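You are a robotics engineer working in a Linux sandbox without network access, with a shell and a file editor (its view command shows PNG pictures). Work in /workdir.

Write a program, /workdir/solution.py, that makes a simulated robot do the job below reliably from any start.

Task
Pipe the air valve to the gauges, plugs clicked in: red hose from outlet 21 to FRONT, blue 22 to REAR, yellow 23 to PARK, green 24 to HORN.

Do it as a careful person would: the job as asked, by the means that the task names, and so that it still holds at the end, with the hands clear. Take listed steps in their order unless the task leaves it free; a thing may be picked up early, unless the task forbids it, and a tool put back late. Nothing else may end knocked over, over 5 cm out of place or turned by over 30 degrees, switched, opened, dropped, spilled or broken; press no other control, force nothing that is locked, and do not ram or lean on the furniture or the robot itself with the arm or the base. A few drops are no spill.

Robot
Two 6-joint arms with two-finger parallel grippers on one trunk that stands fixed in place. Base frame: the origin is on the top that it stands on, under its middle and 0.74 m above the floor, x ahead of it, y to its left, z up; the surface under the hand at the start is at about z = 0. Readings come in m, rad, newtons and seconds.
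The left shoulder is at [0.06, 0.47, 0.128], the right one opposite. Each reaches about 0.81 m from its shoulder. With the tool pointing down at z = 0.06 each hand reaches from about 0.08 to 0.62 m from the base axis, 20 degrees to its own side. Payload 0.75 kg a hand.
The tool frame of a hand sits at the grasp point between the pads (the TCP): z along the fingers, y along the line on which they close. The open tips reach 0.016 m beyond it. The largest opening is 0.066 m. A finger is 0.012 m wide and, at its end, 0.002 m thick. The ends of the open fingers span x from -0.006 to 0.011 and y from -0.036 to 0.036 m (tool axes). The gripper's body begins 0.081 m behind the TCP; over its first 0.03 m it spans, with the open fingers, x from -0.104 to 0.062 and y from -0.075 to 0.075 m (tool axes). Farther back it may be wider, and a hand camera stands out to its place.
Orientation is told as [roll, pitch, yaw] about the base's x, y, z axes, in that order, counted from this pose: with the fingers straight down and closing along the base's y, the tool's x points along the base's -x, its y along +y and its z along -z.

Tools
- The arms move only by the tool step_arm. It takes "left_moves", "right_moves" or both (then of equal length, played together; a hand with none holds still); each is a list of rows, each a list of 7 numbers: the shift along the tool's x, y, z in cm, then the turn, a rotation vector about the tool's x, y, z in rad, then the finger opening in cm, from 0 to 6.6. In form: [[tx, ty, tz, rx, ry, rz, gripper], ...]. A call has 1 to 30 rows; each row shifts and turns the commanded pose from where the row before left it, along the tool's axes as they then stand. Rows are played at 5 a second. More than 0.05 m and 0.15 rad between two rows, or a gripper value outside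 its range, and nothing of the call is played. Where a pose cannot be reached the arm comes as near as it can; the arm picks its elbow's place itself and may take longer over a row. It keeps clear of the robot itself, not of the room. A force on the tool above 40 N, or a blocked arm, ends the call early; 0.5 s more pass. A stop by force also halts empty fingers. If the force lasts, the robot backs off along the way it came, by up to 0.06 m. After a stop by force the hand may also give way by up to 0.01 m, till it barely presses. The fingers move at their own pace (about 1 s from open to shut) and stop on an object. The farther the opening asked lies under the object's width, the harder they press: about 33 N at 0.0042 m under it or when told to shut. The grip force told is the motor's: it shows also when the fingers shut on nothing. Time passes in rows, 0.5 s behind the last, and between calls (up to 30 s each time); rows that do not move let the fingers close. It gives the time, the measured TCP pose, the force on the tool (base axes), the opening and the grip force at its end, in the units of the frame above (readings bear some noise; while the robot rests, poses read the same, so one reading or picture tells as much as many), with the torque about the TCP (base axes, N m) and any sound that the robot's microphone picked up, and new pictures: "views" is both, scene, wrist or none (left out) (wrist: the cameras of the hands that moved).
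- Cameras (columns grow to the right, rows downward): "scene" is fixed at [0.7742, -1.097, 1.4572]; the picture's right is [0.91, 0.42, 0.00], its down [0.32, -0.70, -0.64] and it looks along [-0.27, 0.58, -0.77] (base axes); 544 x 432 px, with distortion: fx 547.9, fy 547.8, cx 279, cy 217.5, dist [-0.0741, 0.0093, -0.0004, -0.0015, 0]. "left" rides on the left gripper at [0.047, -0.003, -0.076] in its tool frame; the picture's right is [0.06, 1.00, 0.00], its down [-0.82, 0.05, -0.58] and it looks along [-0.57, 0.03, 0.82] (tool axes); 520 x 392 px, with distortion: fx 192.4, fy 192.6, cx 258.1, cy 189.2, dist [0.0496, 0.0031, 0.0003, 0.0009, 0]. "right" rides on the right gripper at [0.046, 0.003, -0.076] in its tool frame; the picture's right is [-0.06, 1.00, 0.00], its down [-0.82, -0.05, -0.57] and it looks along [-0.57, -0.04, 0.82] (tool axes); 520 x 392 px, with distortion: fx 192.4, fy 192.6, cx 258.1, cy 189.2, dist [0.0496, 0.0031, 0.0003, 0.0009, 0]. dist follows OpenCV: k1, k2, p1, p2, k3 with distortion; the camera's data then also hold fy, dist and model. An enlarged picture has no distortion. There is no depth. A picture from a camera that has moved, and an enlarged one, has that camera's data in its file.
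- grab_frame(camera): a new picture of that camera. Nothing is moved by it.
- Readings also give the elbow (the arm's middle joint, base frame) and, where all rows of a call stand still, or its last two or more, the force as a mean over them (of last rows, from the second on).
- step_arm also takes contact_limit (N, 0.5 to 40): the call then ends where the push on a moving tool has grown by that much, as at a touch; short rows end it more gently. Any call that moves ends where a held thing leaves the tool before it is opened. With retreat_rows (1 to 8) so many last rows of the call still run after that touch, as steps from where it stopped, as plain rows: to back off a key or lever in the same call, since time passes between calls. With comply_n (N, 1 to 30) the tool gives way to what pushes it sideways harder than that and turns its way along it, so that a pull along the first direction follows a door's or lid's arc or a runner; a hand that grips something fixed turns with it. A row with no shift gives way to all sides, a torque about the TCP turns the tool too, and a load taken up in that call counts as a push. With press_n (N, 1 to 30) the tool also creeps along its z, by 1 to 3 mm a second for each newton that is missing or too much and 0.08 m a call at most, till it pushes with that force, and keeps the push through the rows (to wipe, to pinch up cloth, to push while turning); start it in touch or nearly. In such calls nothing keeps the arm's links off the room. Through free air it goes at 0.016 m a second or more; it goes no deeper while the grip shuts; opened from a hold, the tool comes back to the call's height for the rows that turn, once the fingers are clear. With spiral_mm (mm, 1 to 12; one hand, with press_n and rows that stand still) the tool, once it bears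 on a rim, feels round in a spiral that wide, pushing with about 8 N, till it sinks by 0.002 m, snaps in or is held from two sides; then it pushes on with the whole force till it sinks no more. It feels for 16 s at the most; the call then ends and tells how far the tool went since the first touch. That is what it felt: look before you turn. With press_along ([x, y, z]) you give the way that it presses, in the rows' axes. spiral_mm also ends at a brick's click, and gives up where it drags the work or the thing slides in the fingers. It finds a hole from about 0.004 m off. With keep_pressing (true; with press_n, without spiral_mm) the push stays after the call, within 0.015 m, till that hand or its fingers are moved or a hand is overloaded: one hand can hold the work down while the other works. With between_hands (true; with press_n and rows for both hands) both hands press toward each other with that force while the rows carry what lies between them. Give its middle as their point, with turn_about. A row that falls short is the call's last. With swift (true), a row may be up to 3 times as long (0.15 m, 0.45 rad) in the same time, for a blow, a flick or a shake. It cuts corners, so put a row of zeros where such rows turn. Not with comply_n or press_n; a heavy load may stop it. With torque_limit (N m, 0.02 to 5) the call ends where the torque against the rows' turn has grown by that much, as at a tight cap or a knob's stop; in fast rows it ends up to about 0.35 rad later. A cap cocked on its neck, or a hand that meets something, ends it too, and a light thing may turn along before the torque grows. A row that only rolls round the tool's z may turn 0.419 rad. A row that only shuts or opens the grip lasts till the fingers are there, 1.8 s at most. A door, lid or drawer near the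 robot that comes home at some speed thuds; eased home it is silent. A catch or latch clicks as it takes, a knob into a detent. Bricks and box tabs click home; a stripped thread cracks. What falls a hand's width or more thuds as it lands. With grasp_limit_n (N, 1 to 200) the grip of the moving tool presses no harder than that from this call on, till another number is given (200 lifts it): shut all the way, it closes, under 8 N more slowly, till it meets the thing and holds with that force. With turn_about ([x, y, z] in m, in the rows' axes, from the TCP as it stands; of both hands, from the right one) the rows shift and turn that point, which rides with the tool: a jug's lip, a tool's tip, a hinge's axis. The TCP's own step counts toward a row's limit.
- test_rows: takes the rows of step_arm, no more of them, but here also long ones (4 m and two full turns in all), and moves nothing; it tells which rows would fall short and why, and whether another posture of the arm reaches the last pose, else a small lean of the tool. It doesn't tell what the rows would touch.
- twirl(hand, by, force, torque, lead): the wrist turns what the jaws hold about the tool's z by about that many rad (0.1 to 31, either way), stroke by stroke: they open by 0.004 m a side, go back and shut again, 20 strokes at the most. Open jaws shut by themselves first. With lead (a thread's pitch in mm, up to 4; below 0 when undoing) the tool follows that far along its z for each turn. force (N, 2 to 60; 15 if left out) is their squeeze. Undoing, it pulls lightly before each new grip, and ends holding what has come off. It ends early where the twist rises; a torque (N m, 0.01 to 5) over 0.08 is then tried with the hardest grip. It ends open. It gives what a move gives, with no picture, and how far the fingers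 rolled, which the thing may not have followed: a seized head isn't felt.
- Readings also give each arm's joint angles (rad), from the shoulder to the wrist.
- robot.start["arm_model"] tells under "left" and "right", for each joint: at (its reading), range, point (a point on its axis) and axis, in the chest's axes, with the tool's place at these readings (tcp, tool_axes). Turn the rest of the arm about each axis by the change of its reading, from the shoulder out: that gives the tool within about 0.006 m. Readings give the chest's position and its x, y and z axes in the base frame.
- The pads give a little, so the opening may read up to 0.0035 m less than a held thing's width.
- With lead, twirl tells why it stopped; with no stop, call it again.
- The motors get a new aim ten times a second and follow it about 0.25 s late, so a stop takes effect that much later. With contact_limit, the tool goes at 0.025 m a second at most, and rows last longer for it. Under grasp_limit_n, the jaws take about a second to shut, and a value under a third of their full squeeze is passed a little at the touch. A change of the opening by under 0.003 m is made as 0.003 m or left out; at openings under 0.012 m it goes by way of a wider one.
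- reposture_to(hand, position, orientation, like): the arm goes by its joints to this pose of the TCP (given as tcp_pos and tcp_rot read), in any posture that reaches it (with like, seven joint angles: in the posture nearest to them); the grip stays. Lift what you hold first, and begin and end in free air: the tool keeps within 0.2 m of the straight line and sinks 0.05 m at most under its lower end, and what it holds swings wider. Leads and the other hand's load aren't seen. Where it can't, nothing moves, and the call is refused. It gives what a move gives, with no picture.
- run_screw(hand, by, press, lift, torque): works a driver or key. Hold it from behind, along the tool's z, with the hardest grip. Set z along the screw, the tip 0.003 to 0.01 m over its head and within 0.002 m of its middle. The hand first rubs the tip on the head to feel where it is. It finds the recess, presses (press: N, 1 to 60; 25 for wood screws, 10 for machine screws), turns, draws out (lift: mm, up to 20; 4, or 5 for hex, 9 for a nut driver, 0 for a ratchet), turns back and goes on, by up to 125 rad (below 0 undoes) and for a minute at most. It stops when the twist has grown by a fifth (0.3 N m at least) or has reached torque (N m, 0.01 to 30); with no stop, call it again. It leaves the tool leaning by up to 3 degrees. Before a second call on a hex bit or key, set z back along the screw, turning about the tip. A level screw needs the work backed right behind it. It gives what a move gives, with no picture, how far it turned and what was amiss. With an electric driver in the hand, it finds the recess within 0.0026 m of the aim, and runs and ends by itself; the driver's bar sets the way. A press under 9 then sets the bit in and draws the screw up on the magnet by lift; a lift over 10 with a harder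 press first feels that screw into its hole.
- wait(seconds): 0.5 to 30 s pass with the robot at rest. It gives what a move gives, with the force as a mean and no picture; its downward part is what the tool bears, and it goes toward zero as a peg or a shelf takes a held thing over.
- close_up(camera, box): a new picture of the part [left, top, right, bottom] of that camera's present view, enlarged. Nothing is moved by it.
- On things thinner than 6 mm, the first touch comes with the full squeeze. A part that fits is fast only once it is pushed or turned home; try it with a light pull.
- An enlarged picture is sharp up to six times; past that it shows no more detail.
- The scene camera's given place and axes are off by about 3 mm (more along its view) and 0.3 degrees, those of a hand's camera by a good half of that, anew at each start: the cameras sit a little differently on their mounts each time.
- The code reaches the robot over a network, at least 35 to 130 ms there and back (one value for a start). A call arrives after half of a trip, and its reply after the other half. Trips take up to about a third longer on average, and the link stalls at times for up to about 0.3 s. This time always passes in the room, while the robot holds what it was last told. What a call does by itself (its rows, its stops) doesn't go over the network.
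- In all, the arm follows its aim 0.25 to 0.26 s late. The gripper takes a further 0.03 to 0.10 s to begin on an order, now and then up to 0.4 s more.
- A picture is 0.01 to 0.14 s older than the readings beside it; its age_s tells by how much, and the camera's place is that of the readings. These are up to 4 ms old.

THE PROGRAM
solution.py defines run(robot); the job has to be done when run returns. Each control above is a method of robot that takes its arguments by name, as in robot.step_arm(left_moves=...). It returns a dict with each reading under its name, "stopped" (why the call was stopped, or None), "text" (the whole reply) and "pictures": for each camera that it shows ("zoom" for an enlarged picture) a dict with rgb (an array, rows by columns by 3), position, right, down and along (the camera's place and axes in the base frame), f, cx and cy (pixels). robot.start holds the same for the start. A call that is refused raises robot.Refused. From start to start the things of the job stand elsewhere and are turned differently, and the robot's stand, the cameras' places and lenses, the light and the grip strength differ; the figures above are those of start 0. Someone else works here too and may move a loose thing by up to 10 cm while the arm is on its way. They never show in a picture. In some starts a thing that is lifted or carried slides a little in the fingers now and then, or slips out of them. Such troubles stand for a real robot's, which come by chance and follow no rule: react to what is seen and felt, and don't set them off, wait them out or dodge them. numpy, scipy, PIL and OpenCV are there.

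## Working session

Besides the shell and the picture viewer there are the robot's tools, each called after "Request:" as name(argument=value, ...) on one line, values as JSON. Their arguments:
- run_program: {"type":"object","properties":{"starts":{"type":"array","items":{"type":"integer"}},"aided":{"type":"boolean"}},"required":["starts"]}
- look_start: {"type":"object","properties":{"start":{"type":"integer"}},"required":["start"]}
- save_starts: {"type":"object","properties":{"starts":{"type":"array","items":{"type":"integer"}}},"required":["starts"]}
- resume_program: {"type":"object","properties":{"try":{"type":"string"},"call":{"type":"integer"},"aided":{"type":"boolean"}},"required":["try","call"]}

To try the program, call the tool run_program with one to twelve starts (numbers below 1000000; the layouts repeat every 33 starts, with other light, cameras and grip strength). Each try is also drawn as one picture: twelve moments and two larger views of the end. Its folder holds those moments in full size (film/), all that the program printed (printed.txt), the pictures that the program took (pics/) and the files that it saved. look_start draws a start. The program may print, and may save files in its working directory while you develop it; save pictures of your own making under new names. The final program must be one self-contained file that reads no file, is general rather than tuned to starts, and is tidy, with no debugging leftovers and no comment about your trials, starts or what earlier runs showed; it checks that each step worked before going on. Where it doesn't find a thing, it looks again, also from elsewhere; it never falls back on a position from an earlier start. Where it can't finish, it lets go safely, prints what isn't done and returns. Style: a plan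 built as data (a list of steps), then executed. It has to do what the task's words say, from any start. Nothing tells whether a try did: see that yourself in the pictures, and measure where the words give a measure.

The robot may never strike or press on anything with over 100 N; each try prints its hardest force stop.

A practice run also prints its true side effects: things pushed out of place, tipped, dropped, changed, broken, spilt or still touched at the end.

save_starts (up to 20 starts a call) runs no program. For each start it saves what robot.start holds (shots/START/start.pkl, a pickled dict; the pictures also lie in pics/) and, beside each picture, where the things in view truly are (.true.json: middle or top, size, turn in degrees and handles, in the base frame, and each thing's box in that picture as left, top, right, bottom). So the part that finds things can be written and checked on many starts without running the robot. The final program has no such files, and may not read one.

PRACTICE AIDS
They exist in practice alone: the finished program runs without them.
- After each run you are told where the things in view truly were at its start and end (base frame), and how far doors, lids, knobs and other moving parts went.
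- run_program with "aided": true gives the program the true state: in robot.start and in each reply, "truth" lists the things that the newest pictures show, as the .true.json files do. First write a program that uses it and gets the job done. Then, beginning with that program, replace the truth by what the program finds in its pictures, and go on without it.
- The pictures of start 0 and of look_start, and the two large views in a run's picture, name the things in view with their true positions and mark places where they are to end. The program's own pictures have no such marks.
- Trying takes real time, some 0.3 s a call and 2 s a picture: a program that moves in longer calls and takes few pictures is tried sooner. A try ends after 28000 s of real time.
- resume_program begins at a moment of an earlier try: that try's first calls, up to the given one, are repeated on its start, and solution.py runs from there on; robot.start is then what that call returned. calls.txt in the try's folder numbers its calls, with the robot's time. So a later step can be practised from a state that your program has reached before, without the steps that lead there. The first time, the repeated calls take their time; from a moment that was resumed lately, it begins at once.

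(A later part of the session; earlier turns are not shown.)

```bash
cd /workdir && cat build.sh && wc -l src/*.py && cat src/1_head.py && cat src/3_arms.py
```

```text
#!/bin/sh
cd /workdir; cat src/1_head.py src/2_vision.py src/3_arms.py src/4_job.py > core.py
if [ "$1" = final ]; then cp core.py solution.py; else cat core.py dev/harness.py $1 > solution.py; fi
python -c "import ast;ast.parse(open('/workdir/solution.py').read())"
  109 src/1_head.py
  325 src/2_vision.py
  138 src/3_arms.py
  669 src/4_job.py
 1241 total
"""Pipes the air valve to the gauges.

Each hose is taken by its two plugs, one in each hand, bent into an arch and clicked in, the valve end first.
The hand cameras find plugs and ports by fitting their edges; the plan is a list of steps, rebuilt after any mishap.
"""
from collections import Counter, namedtuple
from functools import cached_property
from itertools import product

import cv2
import numpy as np
from scipy.spatial.transform import Rotation

MM, DEG = 0.001, np.pi / 180
UP = np.array([0.0, 0.0, 1.0])

HOSES = {"red": ("21", "FRONT"), "blue": ("22", "REAR"), "yellow": ("23", "PARK"), "green": ("24", "HORN")}

# The rig's frame lies level with the ports' mouths: x toward the hoses, y from the valve to the gauges.
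# Each port has the hand that serves it and the side it comes from, clear of the plugs seated before.
Port = namedtuple("Port", "x y side heading")
PORTS = {
    "21": Port(0.034, -0.152, "right", -85 * DEG), "FRONT": Port(0.024, 0.073, "left", 70 * DEG),
    "22": Port(0.034, -0.092, "right", -155 * DEG), "REAR": Port(0.024, 0.183, "left", 80 * DEG),
    "23": Port(-0.026, -0.152, "right", -75 * DEG), "PARK": Port(0.024, 0.018, "left", 24 * DEG),
    "24": Port(-0.026, -0.092, "right", -155 * DEG), "HORN": Port(0.024, 0.128, "left", 24 * DEG),
}
RIG_HEIGHT = 0.059  # of the ports' mouths
LYING_HEIGHT, STANDING_HEIGHT = 0.0195, 0.036  # of a plug's middle on the board
MANIFOLD = np.array([[0.0075, -0.0095], [0.0573, -0.0095], [0.0573, 0.210], [0.0075, 0.210]])
BLOCKS = [  # x from, x to, y from, y to, top: the plate, the valve, the manifold and the gauges
    (-0.070, 0.070, -0.225, 0.225, -0.041), (-0.046, 0.061, -0.200, -0.040, 0.0),
    (0.007, 0.058, -0.010, 0.210, 0.0), (-0.070, -0.012, -0.010, 0.210, 0.045)]

# The plug's frame: z along the nose, from the front of the collar; x through two corners of the hexagon.
PLUG_TIP, PLUG_MIDDLE, PLUG_TAIL = (np.array([0.0, 0.0, z * MM]) for z in (13.3, -17.0, -35.0))
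PLUG_RADIUS, HOSE_SPAN = 8.4 * MM, 0.475  # the span lies between the plugs' middles, with a little slack
GRIP_LEAN = 38 * DEG


class Trouble(Exception):
    """A step did not work."""


# ---------------------------------------------------------------- geometry

inv = np.linalg.inv


def unit(v):
    return v / np.linalg.norm(v, axis=-1, keepdims=True)


def turn(vector):
    return Rotation.from_rotvec(vector).as_matrix()


def turn_of(axes):
    return Rotation.from_matrix(axes).as_rotvec()


def about_y(angle):
    return turn([0, angle, 0])


def about_z(angle):
    return turn([0, 0, angle])


def spins(x=(0,), y=(0,), z=(0,)):
    """All rotation vectors made of these angles, given in degrees."""
    return np.array(list(product(x, y, z))) * DEG


def pose(position=(0, 0, 0), axes=np.eye(3)):
    T = np.eye(4)
    T[:3, :3], T[:3, 3] = axes, position
    return T


def carry(T, points):
    return np.asarray(points, float) @ T[:3, :3].T + T[:3, 3]


def placed(axes, point, at):
    """The pose with these axes whose `point` lies `at` the given place."""
    return pose(at - axes @ point, axes)


def apart(A, B):
    return np.linalg.norm(A[:3, 3] - B[:3, 3]), np.linalg.norm(turn_of(A[:3, :3].T @ B[:3, :3]))


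def axes_along(axis, up=UP):
    """Axes with z along `axis` and y toward `up`."""
    x = unit(np.cross(up, axis) + 1e-9)
    return np.column_stack([x, np.cross(axis, x), axis])


def bearing(vector):
    return np.arctan2(vector[1], vector[0])


def mouth(name):
    return np.array([PORTS[name].x, PORTS[name].y, 0.0])


def middle_of(side):
    return np.mean([mouth(name) for name, port in PORTS.items() if port.side == side], axis=0)


# ---------------------------------------------------------------- arms

SIDES = {"right": -1, "left": 1}
OPEN, GRIP_OPENING = 6.6, 3.0
UPPER_ARM, FOREARM, HAND = np.array([0.0595, 0.0, 0.3]), 0.3, 0.1997
JOINT_RANGE = np.array([[-3.0, -1.77, 0.45, -3.0, 0.1, -3.0], [3.0, 1.18, 3.0, 3.0, 2.17, 3.0]])
ELBOW_ROOM = 0.57  # how far to the left the elbow may swing, for the wall
JOINT_STIFFNESS = np.array([55.0, 230.0, 220.0, 50.0, 100.0, 20.0])


def tool_axes(heading, lean):
    """Fingers down with the camera toward `heading`, then swung toward the camera's side by `lean`."""
    return about_z(heading) @ np.diag([1.0, -1.0, -1.0]) @ about_y(lean)


def shoulder(side):
    return np.array([0.06, 0.47 * SIDES[side], 0.128])


def forward(side, q):
    upper = about_z(q[0]) @ about_y(q[1])
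    fore = upper @ about_y(q[2])
    axes = fore @ about_z(q[3]) @ about_y(q[4]) @ about_z(q[5])
    return pose(shoulder(side) + upper @ UPPER_ARM + FOREARM * fore[:, 2] + HAND * axes[:, 2], axes)


def inverse(side, T):
    """Joint angles for a tool pose; one too far away gives a straight elbow, which is outside JOINT_RANGE."""
    upper, skew = np.linalg.norm(UPPER_ARM), np.arctan2(UPPER_ARM[0], UPPER_ARM[2])
    wrist = carry(T, [0, 0, -HAND]) - shoulder(side)
    bend = np.arccos(np.clip((wrist @ wrist - upper ** 2 - FOREARM ** 2) / (2 * upper * FOREARM), -1, 1))
    swing = np.arctan2(wrist[1], wrist[0])
    lift = np.arctan2(np.hypot(*wrist[:2]), wrist[2]) - np.arctan2(FOREARM * np.sin(bend), upper + FOREARM * np.cos(bend))
    M = (about_z(swing) @ about_y(lift + bend)).T @ T[:3, :3]
    return np.array([swing, lift - skew, bend + skew, np.arctan2(M[1, 2], M[0, 2]),
                     np.arccos(np.clip(M[2, 2], -1, 1)), np.arctan2(M[2, 1], -M[2, 0])])


def reaches(side, *poses):
    joints = np.array([inverse(side, T) for T in poses])
    elbows = shoulder(side)[1] + UPPER_ARM[2] * np.sin(joints[:, 0]) * np.sin(joints[:, 1])
    return bool(np.all((joints > JOINT_RANGE[0]) & (joints < JOINT_RANGE[1])) and elbows.max() < ELBOW_ROOM)


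def first_in_reach(side, poses):
    """The first of these poses that the arm reaches, else the last."""
    return next((T for T in poses if reaches(side, T)), poses[-1])


def loaded(side, T, point, force):
    """The pose to command so that the soft joints leave the tool at T while its `point` pushes with `force`."""
    q = inverse(side, T)
    lever = np.array([carry(forward(side, q + d), point) - carry(T, point) for d in 1e-5 * np.eye(6)]) / 1e-5
    return forward(side, q + lever @ force / JOINT_STIFFNESS)


def leg(side, A, B, count):
    """Poses after A up to B: the fingertips go straight, the wrist turns as its joints would."""
    a, b = inverse(side, A), inverse(side, B)
    return [pose(A[:3, 3] + share * (B[:3, 3] - A[:3, 3]), forward(side, a + share * (b - a))[:3, :3])
            for share in np.arange(1, count + 1) / count]


def rows_needed(side, A, B, step):
    poses = [A] + leg(side, A, B, 10)
    distance, angle = 10 * np.max([apart(*pair) for pair in zip(poses, poses[1:])], axis=0)
    joint = np.abs(inverse(side, A) - inverse(side, B)).max()
    return int(np.ceil(max(distance / step, angle / 0.12, joint / 0.16, 1)))


def swirl(T, radius):
    """A level spiral that closes in on T. It shakes the joints out of their friction."""
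    count = 3 + round(radius / (0.55 * MM))
    return [pose(about_z(i * np.pi / 3.5) @ [radius * (1 - i / (count - 1)), 0, 0]) @ T for i in range(count)]


class Arm:
    """`at` is the measured tool pose and `aim` the commanded one; `skew` is how the hand is truly turned against `at`.

    `held` is the plug's pose in the tool's frame and `route` the waypoints from where that plug was taken.
    `target` names the port that it is for, `port` is that port's pose and `heading` the side that the hand comes from.
    """

    def __init__(self, robot, side):
        self.robot, self.side = robot, side
        self.read(robot.start)
        self.aim, self.opening = self.at, OPEN
        self.lens = robot.start["pictures"][side]
        self.mount = inv(self.at) @ camera_pose(self.lens)
        self.target = self.heading = None
        self.forget_plug()

    def forget_plug(self):
        self.held, self.route, self.port, self.snapped, self.skew = None, [], None, False, np.eye(4)

    def read(self, reply):
        axes = Rotation.from_euler("xyz", reply[f"{self.side}_tcp_rot"]).as_matrix() @ np.diag([-1, 1, -1])
        self.at = pose(reply[f"{self.side}_tcp_pos"], axes)
        self.width, self.force = reply[f"{self.side}_width"], np.array(reply[f"{self.side}_wrist_force"])

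    def rows(self, poses):
        steps = [inv(A) @ B for A, B in zip([self.aim] + poses, poses)]
        self.aim = poses[-1]
        return [[float(v) for v in (*100 * step[:3, 3], *turn_of(step[:3, :3]), self.opening)] for step in steps]

    def look(self, point=None, span=None):
        """A picture `span` metres wide around the point, or the whole view."""
        size = np.array(self.lens["rgb"].shape[1::-1])
        corner, zoom = np.zeros(2), 1.0
        if point is not None:
            ray = carry(inv(self.at @ self.skew @ self.mount), point)
            ray[2] = max(ray[2], 0.02)
            zoom = np.clip(size[0] * ray[2] / (span * self.lens["f"]), 1, 5.5)
            centre = ray[:2] / ray[2] * self.lens["f"] + [self.lens["cx"], self.lens["cy"]]
            corner = np.clip(centre - size / zoom / 2, 0, size - size / zoom)
        box = [int(v) for v in (*corner, *(corner + size / zoom))]
        picture = self.robot.close_up(camera=self.side, box=box)["pictures"]["zoom"]
        self.at = camera_pose(picture) @ inv(self.mount)
        return View(picture, self.at @ self.skew @ self.mount)

    def true_up(self, axes):
        """Takes the port to have these axes; what the camera made of them is the hand's own error."""
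        error = pose(axes=self.at[:3, :3].T @ axes @ self.port[:3, :3].T @ self.at[:3, :3])
        self.skew, self.held, self.port = error @ self.skew, error @ self.held, self.at @ error @ inv(self.at) @ self.port

    def tip(self):
        """Where the plug's tip is in the port's frame."""
        return carry(inv(self.port) @ self.at @ self.held, PLUG_TIP)

    def lifted(self, height):
        """The tool's pose raised by this much, or as far as the arm reaches."""
        return first_in_reach(self.side, [pose(share * height * UP) @ self.at for share in np.linspace(1, 0, 7)])

    def gazing(self, point, axes, distance):
        """The tool pose with these axes from which the camera sees the point just ahead of the fingers."""
        return placed(axes, carry(self.mount, distance * unit(np.array([0, -0.52, 1]))), point)
```

```bash
cd /workdir && cat src/4_job.py
```

```text
# ---------------------------------------------------------------- grasps

HULL = np.array([(x, y, z) for z, half_x, half_y in ((0.014, 0.006, 0.018), (-0.010, 0.012, 0.028), (-0.040, 0.018, 0.040),
                                                    (-0.081, 0.034, 0.075), (-0.110, 0.030, 0.060))
                 for x in np.linspace(-half_x, half_x, 5) for y in np.linspace(-half_y, half_y, 7)]
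                + [(x, y, -0.085) for x in (0.062, -0.070, -0.104) for y in (-0.022, 0.022)])


def grip_on_plug(lean):
    """The tool's pose in the frame of a plug whose y points to the side the hand comes from."""
    axes = np.array([[0, 1, 0], [0, 0, 1], [1, 0, 0]]) @ tool_axes(0, lean)
    return pose(PLUG_MIDDLE + [0, 0.008, -0.015 * np.sin(lean)], axes)


def raised(grasp, lean, height):
    return grasp @ pose(about_y(-lean) @ [0, 0, -height])


def clear(tool, seated):
    """Whether the gripper, posed in the rig's frame, keeps off the table, the rig and the seated plugs."""
    x, y, z = carry(tool, HULL).T
    plugs = [(p.x - 0.009, p.x + 0.009, p.y - 0.009, p.y + 0.009, 0.036) for p in map(PORTS.get, seated)]
    margin = 0.005
    return z.min() > -RIG_HEIGHT - 0.004 and not any(
        np.any((x > x0 - margin) & (x < x1 + margin) & (y > y0 - margin) & (y < y1 + margin) & (z < top + 0.003))
        for x0, x1, y0, y1, top in BLOCKS + plugs)


def lying(x, y, nose):
    """In the rig's frame: a plug on the board with its middle at this place and its nose in this direction."""
    return placed(axes_along(unit(np.array([*nose[:2], 0.0]))), PLUG_MIDDLE, np.array([x, y, LYING_HEIGHT - RIG_HEIGHT]))


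def lies_flat(plug):
    return abs(plug[2, 2]) < 0.33 and carry(plug, PLUG_MIDDLE)[2] < LYING_HEIGHT + 0.02


def find_grasp(arm, plug, lean, rig, seated, most):
    """The tool pose on the plug, rolled round it as little as arm and rig allow, by `most` degrees; else None."""
    upright = abs(plug[2, 2]) > 0.6
    plug = pose(plug[:3, 3], axes_along(plug[:3, 2], SIDES[arm.side] * rig[:3, 1] if upright else UP))
    local = inv(rig) @ plug
    if lies_flat(plug):  # its seeming slope and height are the hand's own error
        local = lying(*carry(local, PLUG_MIDDLE)[:2], local[:3, 2])
    for roll in sorted(np.arange(-most, most + 1, 10), key=abs):
        way = [raised(pose(axes=about_z(roll * DEG)) @ grip_on_plug(lean), lean, height) for height in (0, 0.03, 0.06)]
        if all(reaches(arm.side, plug @ T) and clear(local @ T, seated) for T in way):
            return plug @ way[0]
    return None


def nose_down(arm, rig, tip, heading):
    """The tool pose that holds its plug upright with the tip at this place of the rig's frame."""
    axes = tool_axes(heading, GRIP_LEAN - np.pi / 2) @ arm.skew[:3, :3].T
    swing = np.cross(axes @ arm.held[:3, 2], -UP)
    axes = turn(unit(swing + 1e-12) * np.arcsin(np.linalg.norm(swing))) @ axes
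    return rig @ placed(axes, carry(arm.held, PLUG_TIP), np.asarray(tip, float))


def stand_off(name, heading, height=0.05, back=0.06):
    return mouth(name) + about_z(heading) @ [back, 0, height]


def heading_at(arm, rig, name):
    """The port's heading, turned toward the arm's own side as far as its reach demands."""
    for heading in PORTS[name].heading + SIDES[arm.side] * np.arange(0, 31, 3) * DEG:
        if reaches(arm.side, *(nose_down(arm, rig, tip, heading) for tip in (mouth(name), stand_off(name, heading)))):
            return heading
    raise Trouble(f"port {name} is out of reach as the plug is held")


def bend(arm, rig, down):
    """Waypoints from the tool pose `down` on a lying plug to an upright plug in front of the rig."""
    outward = SIDES[arm.side]
    start = pose(0.03 * UP - 0.005 * outward * rig[:3, 1]) @ down
    upright = nose_down(arm, rig, (0.13, 0.13 * outward, 0.07), outward * np.pi / 2)
    tail = carry(arm.held, PLUG_TAIL)
    shift = carry(upright, tail) - carry(start, tail)
    return [down, start] + [placed(T[:3, :3], tail, carry(start, tail) + shift * [s ** 1.6, s ** 1.6, s])
                            for T, s in zip(leg(arm.side, start, upright, 9), np.arange(1, 10) / 9)]


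def hoisted(arm, rig, x):
    """Waypoints for the hand from which a hose hangs.

    They draw it off the end of the rig, bring it forward to this x of the rig's frame, and inward as far as it goes.
    """
    outward, heights = SIDES[arm.side], np.arange(0.60, 0.43, -0.01)
    axes, ahead = tool_axes(outward * 110 * DEG, -55 * DEG), carry(rig, [x, -rig[1, 3], 0])[0]
    choices = [[pose((rig[0, 3] + 0.02, 0.37 * outward, z), axes) for z in heights],
               [pose((ahead, 0.35 * outward, z), axes) for z in heights],
               [pose((ahead, y * outward, 0.44), axes) for y in np.arange(-0.02, 0.3, 0.01)]]
    return [first_in_reach(arm.side, poses) for poses in choices]


# ---------------------------------------------------------------- the job

BODY_PUSHES = ((14, 4), (17, 3), (20, 2.5), (23, 2), (26, 1.5))  # newtons, and degrees of rocking
SHOULDER_PUSHES = ((18, 3), (22, 3), (26, 3), (30, 3), (34, 3))
LOOKOUTS = [  # x and outward y in the rig's frame, and the camera's distance
    (0.167, 0.255, 0.30), (0.17, 0.37, 0.30), (0.17, 0.03, 0.30), (0.0, 0.32, 0.40), (0.0, 0.10, 0.44)]
CATCH_X = 0.165  # where in the rig's frame a loose end is caught
DRAW = 0.07  # how far a hoisted hose is drawn away from the hand that catches it
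SIDEWAYS = 0.46  # the hands look no farther out than this
IN_FRONT = 11  # the last waypoint of a route that is in front of the rig


class Job:
    """`plugs` holds the pose of each loose plug that was last found, under the name of its port."""

    def __init__(self, robot):
        self.robot = robot
        self.arms = {side: Arm(robot, side) for side in SIDES}
        self.rig, self.lane, self.surveyed = None, None, False
        self.plugs, self.fumbles, self.seated, self.clicked = {}, Counter(), set(), set()

    def arm_of(self, name):
        return self.arms[PORTS[name].side]

    def holding(self):
        return [arm for arm in self.arms.values() if arm.held is not None]

    # ---- moving

    def play(self, paths):
        """Plays equally long lists of tool poses, one for each arm that moves."""
        for first in range(0, len(next(iter(paths.values()))), 30):
            reply = self.robot.step_arm(**{f"{arm.side}_moves": arm.rows(path[first:first + 30])
                                           for arm, path in paths.items()})
            for arm in self.arms.values():
                arm.read(reply)
                arm.snapped |= arm in paths and "snap" in reply["text"]
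                if arm in paths and (reply["stopped"] or f"{arm.side} hand out of reach" in reply["text"]):
                    arm.aim = arm.at
            for arm in self.arms.values():
                if arm.held is not None and arm.width < 0.007:
                    arm.held = None
                    raise Trouble(f"the plug slipped out of the {arm.side} hand")
            if reply["stopped"]:
                raise Trouble(f"a move was stopped: {reply['stopped']}")

    def move(self, routes, step=0.03):
        """Takes each arm through its waypoints, in step with the other."""
        paths = {arm: [arm.aim] for arm in routes}
        for goals in zip(*routes.values()):
            count = max(rows_needed(arm.side, paths[arm][-1], goal, step) for arm, goal in zip(routes, goals))
            for arm, goal in zip(routes, goals):
                paths[arm] += leg(arm.side, paths[arm][-1], goal, count)
        self.play({arm: path[1:] for arm, path in paths.items()})

    def settle(self, arm, goal, tolerance):
        """Brings the tool closer to the goal than the joints' friction lets a plain move."""
        for _ in range(4):
            self.play({arm: leg(arm.side, arm.aim, goal, rows_needed(arm.side, arm.aim, goal, 0.01)) + swirl(goal, 0.006)})
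            arm.aim = arm.at
            distance, angle = apart(arm.at, goal)
            if distance < tolerance and angle < 1 * DEG:
                break

    def set_fingers(self, arm, opening):
        arm.opening = opening
        self.play({arm: [arm.aim] * 3})

    def lookout(self, arm, x, y, distance, slant=12, height=LYING_HEIGHT):
        """A place on the board, and a tool pose that looks down on it; slantwise if it is far, but not over the rig."""
        place = carry(self.rig, [x, y * SIDES[arm.side], height - RIG_HEIGHT])
        place[1] = np.clip(place[1], -SIDEWAYS, SIDEWAYS)
        poses = [arm.gazing(place, self.rig[:3, :3] @ tool_axes(SIDES[arm.side] * np.pi / 2, -lean * DEG), distance)
                 for lean in range(slant, 53 if x > 0.1 else 21, 8)]
        return place, first_in_reach(arm.side, poses)

    def home(self, arm):
        return self.lookout(arm, *LOOKOUTS[0])[1]

    def go_home(self):
        """Takes the empty hands out of the way."""
        empty = [arm for arm in self.arms.values() if arm.held is None]
        if empty and self.rig is not None:
            self.move({arm: [self.home(arm)] for arm in empty})

    def park(self):
        """Draws the hands back from over the finished work."""
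        self.move({arm: [pose((0.15, 0.15 * SIDES[side], 0.36), tool_axes(SIDES[side] * 120 * DEG, -15 * DEG))]
                   for side, arm in self.arms.items()})

    # ---- looking

    def survey(self):
        """Finds the rig from high above; then each hand takes a closer look at its own ports."""
        for x, y, heading in ((0.27, 0.12, 180), (0.27, 0.22, 150), (0.35, 0.12, 180), (0.20, 0.18, 130)):
            self.move({arm: [pose((x, y * SIDES[arm.side], 0.33), tool_axes(heading * DEG * SIDES[arm.side], 5 * DEG))]
                       for arm in self.arms.values()})
            match, rough = max((arm.look().manifold() for arm in self.arms.values()), key=lambda found: found[0])
            if match > 0.3 and self.survey_closely(rough):
                return
        raise Trouble("the rig is not found")

    def overlook(self, rough):
        """Each hand looks down on its own ports, from above any hoses. Gives its view and the rig's pose in it."""
        heading, leans, distance = (120, (-15, -7, 0), 0.39) if self.seated else (180, (5,), 0.22)
        poses = {arm: [arm.gazing(carry(rough, middle_of(side)), tool_axes(SIDES[side] * heading * DEG, lean * DEG), distance)
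                       for lean in leans] for side, arm in self.arms.items()}
        self.move({arm: [first_in_reach(arm.side, poses[arm])] for arm in poses})
        views = {side: arm.look(carry(rough, middle_of(side)), 0.34) for side, arm in self.arms.items()}
        return {side: (view, view.rig(self.seated, rough, middle_of(side), 0.06)) for side, view in views.items()}

    def survey_closely(self, rough):
        seen = {}
        for side, (view, rig) in self.overlook(rough).items():
            matches = [view.match(port_edges, rig @ pose(mouth(name)))
                       for name, port in PORTS.items() if port.side == side and name not in self.seated]
            if matches and np.median(matches) < (0.4 if self.seated else 0.52):
                return False
            # The rig stands level: what tilt it seems to have is the hand's own.
            hand = self.arms[side].at[:3, 3]
            seen[side] = hand + turn(np.cross(rig[:3, 2], UP)) @ (carry(rig, middle_of(side)) - hand)
        axes = about_z(bearing(seen["left"] - seen["right"]) - bearing(middle_of("left") - middle_of("right")))
        rig = placed(axes, sum(map(middle_of, SIDES)) / 2, np.r_[sum(seen.values())[:2] / 2, RIG_HEIGHT])
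        self.surveyed = apart(rig, rough)[1] < 10 * DEG and np.hypot(*(carry(rig, middle_of("left")) - seen["left"])[:2]) < 0.018
        if self.surveyed:
            self.rig = rig
        return self.surveyed

    def inspect(self):
        """Looks over the finished work: a port that shows its open mouth has lost its plug."""
        looks = self.overlook(self.rig)
        for colour, names in HOSES.items():
            for name in names:
                view, rig = looks[PORTS[name].side]
                port = rig @ pose(mouth(name))
                if view.match(port_edges, port) > 0.6 and view.shows(port, colour, 5, 35) < 0.2:
                    self.seated.discard(name)
                    self.clicked.discard(name)
        if len(self.seated) < len(PORTS):
            raise Trouble("a plug has come out")

    def search(self, arm, colour, near, radius, known):
        """The loose plug of that colour nearest to this place, apart from those known or held. None if there is none."""
        known = known + [hand.at @ hand.held for hand in self.holding()]
        taken = [carry(self.rig, mouth(name)) for name in PORTS if colour == "yellow" or name in self.seated]
        taken += [carry(plug, PLUG_MIDDLE) for plug in known]
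        places = [place for place in arm.look(near, 0.42).lumps(colour, near[2])
                  if np.linalg.norm(place - near) < radius and all(np.hypot(*(place - other)[:2]) > 0.025 for other in taken)]
        places.sort(key=lambda place: np.linalg.norm(place - near))
        plugs = (arm.look(place, 0.11).plug_near(place, colour) for place in places[:5])
        return next((plug for plug in plugs if plug is not None and all(apart(plug, other)[0] > 0.06 for other in known)), None)

    def spot(self, arm, colour, lookout, known):
        """Goes to that lookout and searches from there."""
        near, T = self.lookout(arm, *lookout)
        self.move({other: [T if other is arm else self.home(other)] for other in self.arms.values() if other.held is None})
        return self.search(arm, colour, near, 0.3, known)

    def find(self, colour, names):
        """Finds a plug of the hose for each of these ports, or at least one: in front of the rig, then all around it."""
        found = []
        for lookout, arm in product(LOOKOUTS, self.arms.values()):
            plug = self.spot(arm, colour, lookout, found) if len(found) < len(names) else None
            found += [] if plug is None else [plug]
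        self.go_home()
        if not found:
            raise Trouble(f"no {colour} plug is found")
        found.sort(key=lambda plug: plug[1, 3])
        self.plugs = dict(zip(names if found[0][1, 3] < 0 else names[-len(found):], found))
        if self.lane is None:  # the first hose leaves its place free for the others
            self.lane = np.clip(np.mean([(inv(self.rig) @ plug)[0, 3] for plug in found]), 0.13, 0.17)

    def sight_held(self, arm):
        """Measures how the plug sits between the fingers."""
        plug = arm.at @ arm.held
        for span, reach, turns, depths in ((0.12, 0.015, spins((0, -10, 10, -20, 20), z=ROLLS), (1, 0.95, 1.05)),
                                           (0.075, 0.002, spins((0, -4, 4), z=(0, -5, 5)), (1, 0.98, 1.02))):
            view = arm.look(carry(plug, PLUG_MIDDLE + 0.005 * UP), span)
            plug, match = view.locate(plug_edges, plug, PLUG_MIDDLE, reach, turns, depths, 0.2)
        if match < 0.35:
< truncated lines 278-363 >
...10, 30), (15, 0, -15, -30, 30))
                     if self.can_grip(self.arm_of(name), self.plugs[name], lean * DEG, most, 0.005)), None)

    def pick_up(self, colour, names):
        """Takes the hose by its plugs and bends it into an arch. What lies awkwardly is put right first."""
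        for _ in range(6):
            if self.holding():
                return
            self.find(colour, names)
            handy = [name for name, plug in self.plugs.items()
                     if self.fumbles[name] < 2 and self.handy(self.arm_of(name), plug, 0.008)]
            movable = sorted((name for name in self.plugs if name not in handy and self.any_lean(name) is not None),
                             key=self.fumbles.__getitem__)
            straight = len(self.plugs) == 2 and apart(*self.plugs.values())[0] > 0.8 * HOSE_SPAN
            if len(handy) == len(names):
                for name in names:
                    self.take(colour, name)
                for arm in self.holding():
                    arm.route = bend(arm, self.rig, arm.at)
                return self.move({arm: arm.route[1:] for arm in self.holding()}, step=0.025)
            if movable and (not handy or straight and self.fumbles[movable[0]] < 3):
                self.take(colour, movable[0], self.any_lean(movable[0]))
                self.shift(self.arm_of(movable[0]))
            elif handy:
                self.take(colour, handy[0])
                self.catch(self.arm_of(handy[0]))
            else:
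                break
        raise Trouble(f"a {colour} plug is out of reach")

    def shift(self, arm):
        """Draws the plug in hand outward to a handy place."""
        outward = SIDES[arm.side]
        x, y, _ = carry(inv(self.rig) @ arm.at @ arm.held, PLUG_MIDDLE)
        x = x if 0.12 < x < 0.24 else self.lane
        far = 0.10 if len(self.seated) % 2 else np.clip(outward * y + 0.02, 0.22, 0.36)
        places = [self.rig @ lying(x, outward * y, (0, outward)) for y in np.arange(far, 0.40, 0.01)]
        down = next((place for place in places if self.handy(arm, place, 0.022)), places[-1]) @ inv(arm.held)
        height = 0.03 if lies_flat(arm.at @ arm.held) and apart(arm.at, down)[1] < 45 * DEG else 0.10
        self.move({arm: [arm.lifted(height), pose(height * UP) @ down, pose(0.03 * UP) @ down]}, step=0.015)
        self.put_down(arm, down)

    def way_from_lane(self, arm, span):
        """The waypoints by which the plug in hand would have come from a hose lying along the lane."""
        middle = np.clip(-carry(self.rig, [self.lane, 0, 0])[1], -0.11, 0.11)
        place = lying(self.lane, middle + SIDES[arm.side] * span / 2, (0, SIDES[arm.side]))
        return bend(arm, self.rig, self.rig @ place @ inv(arm.held))

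    def hoist(self, arm, x):
        """Lifts the hose by the plug in hand and stands its loose plug on the board."""
        *sweep, top = hoisted(arm, self.rig, x)
        down = pose(-0.04 * UP) @ top
        drawn = pose(DRAW * SIDES[arm.side] * self.rig[:3, 1]) @ down
        arm.route = self.way_from_lane(arm, HOSE_SPAN) + [drawn]
        self.move({arm: [arm.lifted(np.clip(0.2 - arm.at[2, 3], 0, 0.15)), *sweep, top]}, step=0.015)
        # Lowered slowly, the plug scrapes on the board till its swing has died down.
        self.play({arm: leg(arm.side, top, down, 45) + leg(arm.side, down, drawn, 10) + [drawn] * 4})

    def stand_up(self, arm, other, colour):
        """Takes up the hoisted hose's slack till the other hand sees its loose plug upright. Gives that plug, or None."""
        y = SIDES[other.side] * (inv(self.rig) @ arm.at)[1, 3] + DRAW + 0.03
        for rise in (0, 0.018, 0.012, 0.012):
            self.move({arm: [pose(rise * UP) @ arm.aim] * 4}, step=0.002)
            plug = self.spot(other, colour, (CATCH_X, y, 0.23, 44, STANDING_HEIGHT), [])
            if plug is None or -plug[2, 2] > np.cos(22 * DEG):
                break
        return plug

    def catch(self, arm):
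        """Takes the loose end of the hose in hand with the other hand and makes an arch of it, or lays it out straight."""
        colour, name = next((colour, name) for colour, names in HOSES.items() for name in names
                            if arm.target in names and name != arm.target)
        other, x = self.arm_of(name), CATCH_X - 0.035
        for _ in range(7):
            self.go_home()
            self.hoist(arm, x)
            plug = self.stand_up(arm, other, colour)
            error = -0.025 if plug is None else carry(inv(self.rig) @ plug, PLUG_MIDDLE)[0] - CATCH_X
            if plug is not None and error > -0.04 and self.can_grip(other, plug, GRIP_LEAN, 10, 0.008):
                self.plugs[name] = plug
                self.take(colour, name)
                other.route = self.way_from_lane(other, HOSE_SPAN) + [other.lifted(0.06)]
                self.move({hand: hand.route[:-3:-1] for hand in (arm, other)}, step=0.02)
                arm.route, other.route = arm.route[:-1], other.route[:-1]
                return
            x = np.clip(x - 0.8 * error, 0.08, 0.21)
        self.go_home()
        y = SIDES[arm.side] * min(0.40, SIDEWAYS - 0.03 - SIDES[arm.side] * self.rig[1, 3])
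        down = self.rig @ lying(CATCH_X, y, (0, SIDES[arm.side])) @ inv(arm.held)
        self.move({arm: [pose(0.03 * UP) @ down]}, step=0.015)
        self.put_down(arm, down)

    def put_down(self, arm, down):
        self.move({arm: [pose(-0.006 * UP) @ down]}, step=0.004)
        arm.forget_plug()
        self.set_fingers(arm, GRIP_OPENING)
        self.move({arm: [arm.lifted(0.06)]})
        arm.opening = OPEN

    def bring(self):
        """Carries the arch over the other hoses to its ports."""
        for arm in self.holding():
            name, heading = arm.target, heading_at(arm, self.rig, arm.target)
            if arm.side == "right":
                over = [((0.12, -0.13, 0.23), -np.pi / 2), (stand_off(name, heading, 0.23), heading)]
            else:
                over = [((0.11, 0.13, 0.17), 80 * DEG), ((0.08, min(PORTS[name].y + 0.05, 0.18), 0.17), 75 * DEG)]
            arm.route += [nose_down(arm, self.rig, *waypoint) for waypoint in over + [(stand_off(name, heading), heading)]]
        self.move({arm: arm.route[IN_FRONT:] for arm in self.holding()}, step=0.025)

    # ---- after a mishap

    def retreat(self):
        """Takes the hands back the way they came till they are in front of the rig, and opens the empty ones."""
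        for arm in self.arms.values():
            if arm.snapped:
                self.let_go(arm.target)
            elif arm.held is not None and arm.port is not None:
                self.withdraw(arm)
        on_way = [arm for arm in self.arms.values() if len(arm.route) > 1]
        if on_way:
            passed = max(1, min(np.argmin([apart(arm.at, T)[0] for T in arm.route]) for arm in on_way))
            last = min(passed, IN_FRONT)
            self.move({arm: [pose(max(0, arm.route[passed][2, 3] - arm.at[2, 3]) * UP) @ arm.aim]
                       + arm.route[passed:last - 1:-1] for arm in on_way}, step=0.025)
            for arm in on_way:
                arm.route, arm.port = arm.route[:last + 1], None
        for arm in self.arms.values():
            if arm.held is None:
                self.set_fingers(arm, max(arm.opening, GRIP_OPENING))
                self.move({arm: [arm.lifted(np.clip(0.2 - arm.at[2, 3], 0, 0.06))]})
                arm.opening = OPEN
                arm.forget_plug()
            elif arm not in on_way:
                self.put_down(arm, arm.route[0])

    def rescue(self):
        """Gets hold of an end that was lost over the rig; otherwise lays the hose down for a fresh start."""
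        holding = self.holding()
        if len(holding) == 1 and len(holding[0].route) > IN_FRONT and len(self.seated) % 2 == 0:
            self.catch(holding[0])
        else:
            self.lay_down()

    def lay_down(self):
        """Unbends the hose and lays down what the hands hold."""
        self.go_home()
        for arm in self.holding():
            if len(self.seated) % 2 and len(arm.route) > IN_FRONT:  # the other end is in its port
                arm.route[:IN_FRONT] = self.way_from_lane(arm, 0.24)
        if self.holding():
            self.move({arm: arm.route[:0:-1] for arm in self.holding()}, step=0.025)
        for arm in self.holding():
            arm.route = arm.route[:1]
        for arm in self.holding():
            self.put_down(arm, arm.route[0])
        self.go_home()

    # ---- plugging in

    def over_port(self, arm, height, back=0.0):
        return nose_down(arm, arm.port, about_z(arm.heading) @ [back, 0, height], arm.heading)

    def bearing_on(self, arm, force, tilt=(0, 0, 0)):
        """The pose to command for the plug to push on the port with this force, tilted about its tip."""
        goal = nose_down(arm, arm.port @ pose(min(arm.tip()[2], 0) * UP, turn(tilt)), (0, 0, 0), arm.heading)
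        return loaded(arm.side, goal, carry(arm.held, PLUG_TIP), -force * arm.port[:3, 2])

    def feel(self, arm, force, radius):
        """Slides the nose round on the port in a spiral."""
        aim = self.bearing_on(arm, force)
        self.play({arm: leg(arm.side, arm.aim, aim, max(3, rows_needed(arm.side, arm.aim, aim, 0.01))) + swirl(aim, radius)})

    def rock(self, arm, force, angle):
        """Rocks the plug a little about its tip while pushing, which walks it in without jamming."""
        path = []
        for row in range(19):
            fade = min(1, (18 - row) / 5)
            tilt = about_z(row * np.pi / 6) @ [angle * DEG * min(fade, (row + 1) / 2), 0, 0]
            shake = about_z(-row * np.pi / 3.5) @ [0.003 * fade, 0, 0]
            path.append(pose(shake) @ self.bearing_on(arm, force, tilt))
        self.play({arm: leg(arm.side, arm.aim, path[0], rows_needed(arm.side, arm.aim, path[0], 0.01)) + path[1:]})

    def approach(self, arm, name):
        """Finds the port, from another place if need be, and brings the nose just above it."""
        self.sight_held(arm)
        if (grip_on_plug(GRIP_LEAN) @ arm.held)[2, 2] < np.cos(18 * DEG):
            raise Trouble(f"the plug has turned in the {arm.side} hand")
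        arm.heading = heading_at(arm, self.rig, name)
        for height, back in ((0.05, 0.06), (0.065, 0.05), (0.04, 0.075), (0.075, 0.075)):
            arm.port = self.rig @ pose(mouth(name))
            self.move({arm: [self.over_port(arm, height, back)]}, step=0.015)
            if self.sight_rig(arm, name):
                self.move({arm: [self.over_port(arm, 0.018)]}, step=0.015)
                if self.sight_port(arm, 0.018):
                    self.settle(arm, self.over_port(arm, 0.007), 0.002)
                    self.sight_held(arm)
                    if self.sight_port(arm, 0.006):
                        return
        self.surveyed = False
        raise Trouble(f"port {name} is not seen")

    def enter(self, name):
        """Feels the plug's nose into the port's mouth."""
        arm = self.arm_of(name)
        for _ in range(4):
            self.approach(arm, name)
            seen = arm.port
            for radius, force in ((0.008, 8), (0.010, 11), (0.012, 14)):
                arm.port = seen
                self.feel(arm, 5, radius)
                if np.linalg.norm(arm.tip()[:2]) > 0.007:
                    break
                arm.port = seen @ pose([*arm.tip()[:2], 0])
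                self.rock(arm, force, 4)
                if arm.tip()[2] < -0.0055:
                    self.sight_held(arm)
                    arm.port = seen @ pose([*carry(inv(seen) @ arm.at @ arm.held, PLUG_TIP)[:2], 0])
                    return
            self.withdraw(arm)
        raise Trouble(f"the plug does not go into port {name}")

    def withdraw(self, arm):
        if arm.tip()[2] < 0.004:
            self.feel(arm, -4, 0.004)
            self.move({arm: [self.over_port(arm, 0.025)]}, step=0.004)

    def push(self, arm, pushes):
        """Pushes harder and harder till the plug clicks or slides in the fingers, then tries it with a light pull."""
        for force, angle in pushes:
            if not arm.snapped and arm.tip()[2] > -0.018:
                self.rock(arm, force, angle)
        depth = arm.tip()[2]
        self.feel(arm, -4 if arm.snapped else 0, 0.003)
        arm.snapped &= bool(arm.tip()[2] < depth + 0.003)

    def grip_ferrule(self, arm):
        """Shifts the grip up to the ferrule, where the fingers bear on the plug's shoulder and cannot slide."""
        self.set_fingers(arm, 2.6)
        self.sight_held(arm)
        plug = arm.at @ arm.held
        self.settle(arm, plug @ pose(-0.018 * UP) @ grip_on_plug(GRIP_LEAN) @ inv(arm.skew), 0.0015)
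        arm.held = inv(arm.at) @ plug
        self.set_fingers(arm, 0)

    def click(self, name):
        arm = self.arm_of(name)
        self.push(arm, BODY_PUSHES)
        if not arm.snapped:
            self.grip_ferrule(arm)
            self.push(arm, SHOULDER_PUSHES)

    def let_go(self, name):
        arm = self.arm_of(name)
        self.seated.add(name)
        if arm.snapped:
            self.clicked.add(name)
        self.move({arm: [arm.at]}, step=0.008)
        heights = (0.012, 0.072, 0.23) if arm.side == "right" else (0.012, 0.072)
        back = [pose(arm.port[:3, :3] @ about_z(arm.heading) @ [0.04, 0, height]) @ arm.at for height in heights]
        arm.forget_plug()
        self.set_fingers(arm, 2.6)
        self.move({arm: back + [self.home(arm)]})
        arm.opening = OPEN


# ---------------------------------------------------------------- the plan

MISHAPS = 12
RECOVERY = [("retreat",), ("rescue",)]
GIVING_UP = [("retreat",), ("lay_down",)]


def plan(job):
    """The steps that are left, as (action, arguments...)."""
    steps = [] if job.surveyed else [("lay_down",), ("survey",)]
    for colour, ports in HOSES.items():
        names = [name for name in ports if name not in job.seated]
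        if names:
            steps += [("pick_up", colour, names), ("bring",)]
            steps += [("enter", name) for name in names]
            steps += [(action, name) for name in names for action in ("click", "let_go")]
    return steps + [("inspect",), ("park",)]


def execute(job, steps):
    """Tells whether all the steps worked."""
    for action, *arguments in steps:
        try:
            getattr(job, action)(*arguments)
        except (Trouble, job.robot.Refused) as trouble:
            print(f"Step {action} did not work: {trouble}.")
            return False
    return True


def run(robot):
    job = Job(robot)
    done = execute(job, plan(job))
    for _ in range(MISHAPS):
        done = done or execute(job, RECOVERY) and execute(job, plan(job))
    for _ in range(3):
        done = done or execute(job, GIVING_UP)
    for colour, names in HOSES.items():
        for name in names:
            if name not in job.clicked:
                print(f"Not done: the {colour} hose is not clicked into {name}.")
```

```bash
cd /workdir && sed -n 274,368p src/4_job.py
```

```text
                                           (0.075, 0.002, spins((0, -4, 4), z=(0, -5, 5)), (1, 0.98, 1.02))):
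            view = arm.look(carry(plug, PLUG_MIDDLE + 0.005 * UP), span)
            plug, match = view.locate(plug_edges, plug, PLUG_MIDDLE, reach, turns, depths, 0.2)
        if match < 0.35:
            raise Trouble(f"the plug is not seen in the {arm.side} hand")
        arm.held = inv(arm.at) @ pose(plug[:3, 3], axes_along(plug[:3, 2], -arm.at[:3, 2]))

    def sight_rig(self, arm, name):
        """Picks out the port among the others. Tells whether the rig was seen."""
        view = arm.look(arm.port[:3, 3], 0.26)
        view.blank_out(arm.at @ arm.held)
        rig, evidence = view.rig_close_by(self.seated, arm.port @ pose(-mouth(name)), name)
        distance, angle = apart(rig @ pose(mouth(name)), arm.port)
        if evidence < 20 or distance > 0.045 or angle > 15 * DEG:
            return False
        port, match = view.port(rig @ pose(mouth(name)), 0.004)
        arm.port = port if match > 0.6 else rig @ pose(mouth(name))
        arm.true_up(self.rig[:3, :3])
        return True

    def sight_port(self, arm, reach):
        """Measures the port from close by. Tells whether it was seen."""
        view = arm.look(arm.port[:3, 3], 0.11 + 3 * reach)
        view.blank_out(arm.at @ arm.held)
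        port, match = view.port(arm.port, reach)
        if match > 0.45:
            arm.port = port
        return match > 0.45

    # ---- taking and bringing

    def grasp_on(self, arm, plug, lean):
        grasp = find_grasp(arm, plug, lean, self.rig, self.seated, 20 if lean == GRIP_LEAN else 40)
        if grasp is None:
            raise Trouble(f"the {arm.side} hand cannot grip the plug where it lies")
        return grasp

    def close_in(self, arm, colour, plug, lean):
        """Brings the fingers just above the plug, following it if it is not where it was. Gives its pose."""
        far, near = 0.06, 0.025
        height = far
        for _ in range(6):
            self.move({arm: [raised(self.grasp_on(arm, plug, lean), lean, height)]})
            place = carry(plug, PLUG_MIDDLE)
            view = arm.look(place, 0.10 + height)
            plug, match = view.locate(plug_edges, plug, PLUG_MIDDLE, 0.6 * height, spins(y=(0, -6, 6), z=ROLLS),
                                      (1, 0.9, 1.1), 0.15, colour)
            if not view.is_plug(plug, match, colour):
                plug, height = self.search(arm, colour, place, 0.13, []), far
                if plug is None:
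                    break
            elif height == far:
                height, arm.opening = near, GRIP_OPENING
            else:
                return plug
        raise Trouble(f"the {colour} plug is no longer where it was")

    def take(self, colour, name, lean=GRIP_LEAN):
        """Grips the plug with the fingertips down on the board, so that it sits deep between them."""
        arm = self.arm_of(name)
        self.fumbles[name] += 1
        plug = self.close_in(arm, colour, self.plugs[name], lean)
        grasp = self.grasp_on(arm, plug, lean)
        self.settle(arm, raised(grasp, lean, 0.022), 0.002)
        if lies_flat(plug):
            self.move({arm: [raised(grasp, lean, -0.011)]}, step=0.003)
        else:
            self.settle(arm, raised(grasp, lean, -0.006), 0.002)
        self.set_fingers(arm, 0)
        if not 0.0115 < arm.width < 0.0185:
            raise Trouble(f"the {arm.side} hand missed the {colour} plug")
        arm.held, arm.route, arm.target = inv(grip_on_plug(lean)), [arm.at], name
        self.sight_held(arm)
        error = inv(arm.held)[:3, 3] - grip_on_plug(lean)[:3, 3]
        leeway = 0.003 * self.fumbles[name]  # an error that comes back each time lies in the camera's mount
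        if lean == GRIP_LEAN and (error[1] > 0.002 + leeway or abs(error[2]) > 0.005 + leeway):
            raise Trouble(f"the {arm.side} hand has a poor grip on the {colour} plug")
        self.fumbles[name] = 0

    def can_grip(self, arm, plug, lean, most, spare):
        shifts = spare * np.array([[1, -SIDES[arm.side], 0], [-1, 0, 0]])
        return all(find_grasp(arm, pose(shift) @ plug, lean, self.rig, self.seated, most) is not None for shift in shifts)

    def handy(self, arm, plug, spare):
        """Whether the plug lies nose outward and its hand can take it as the port needs, with room to spare."""
        return plug[1, 2] * SIDES[arm.side] > 0.6 and lies_flat(plug) and self.can_grip(arm, plug, GRIP_LEAN, 10, spare)

    def any_lean(self, name):
        """A lean of the hand at which it can grip that plug at all; None if there is none."""
        return next((lean * DEG for most, lean in product((10, 30), (15, 0, -15, -30, 30))
                     if self.can_grip(self.arm_of(name), self.plugs[name], lean * DEG, most, 0.005)), None)

    def pick_up(self, colour, names):
        """Takes the hose by its plugs and bends it into an arch. What lies awkwardly is put right first."""
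        for _ in range(6):
```

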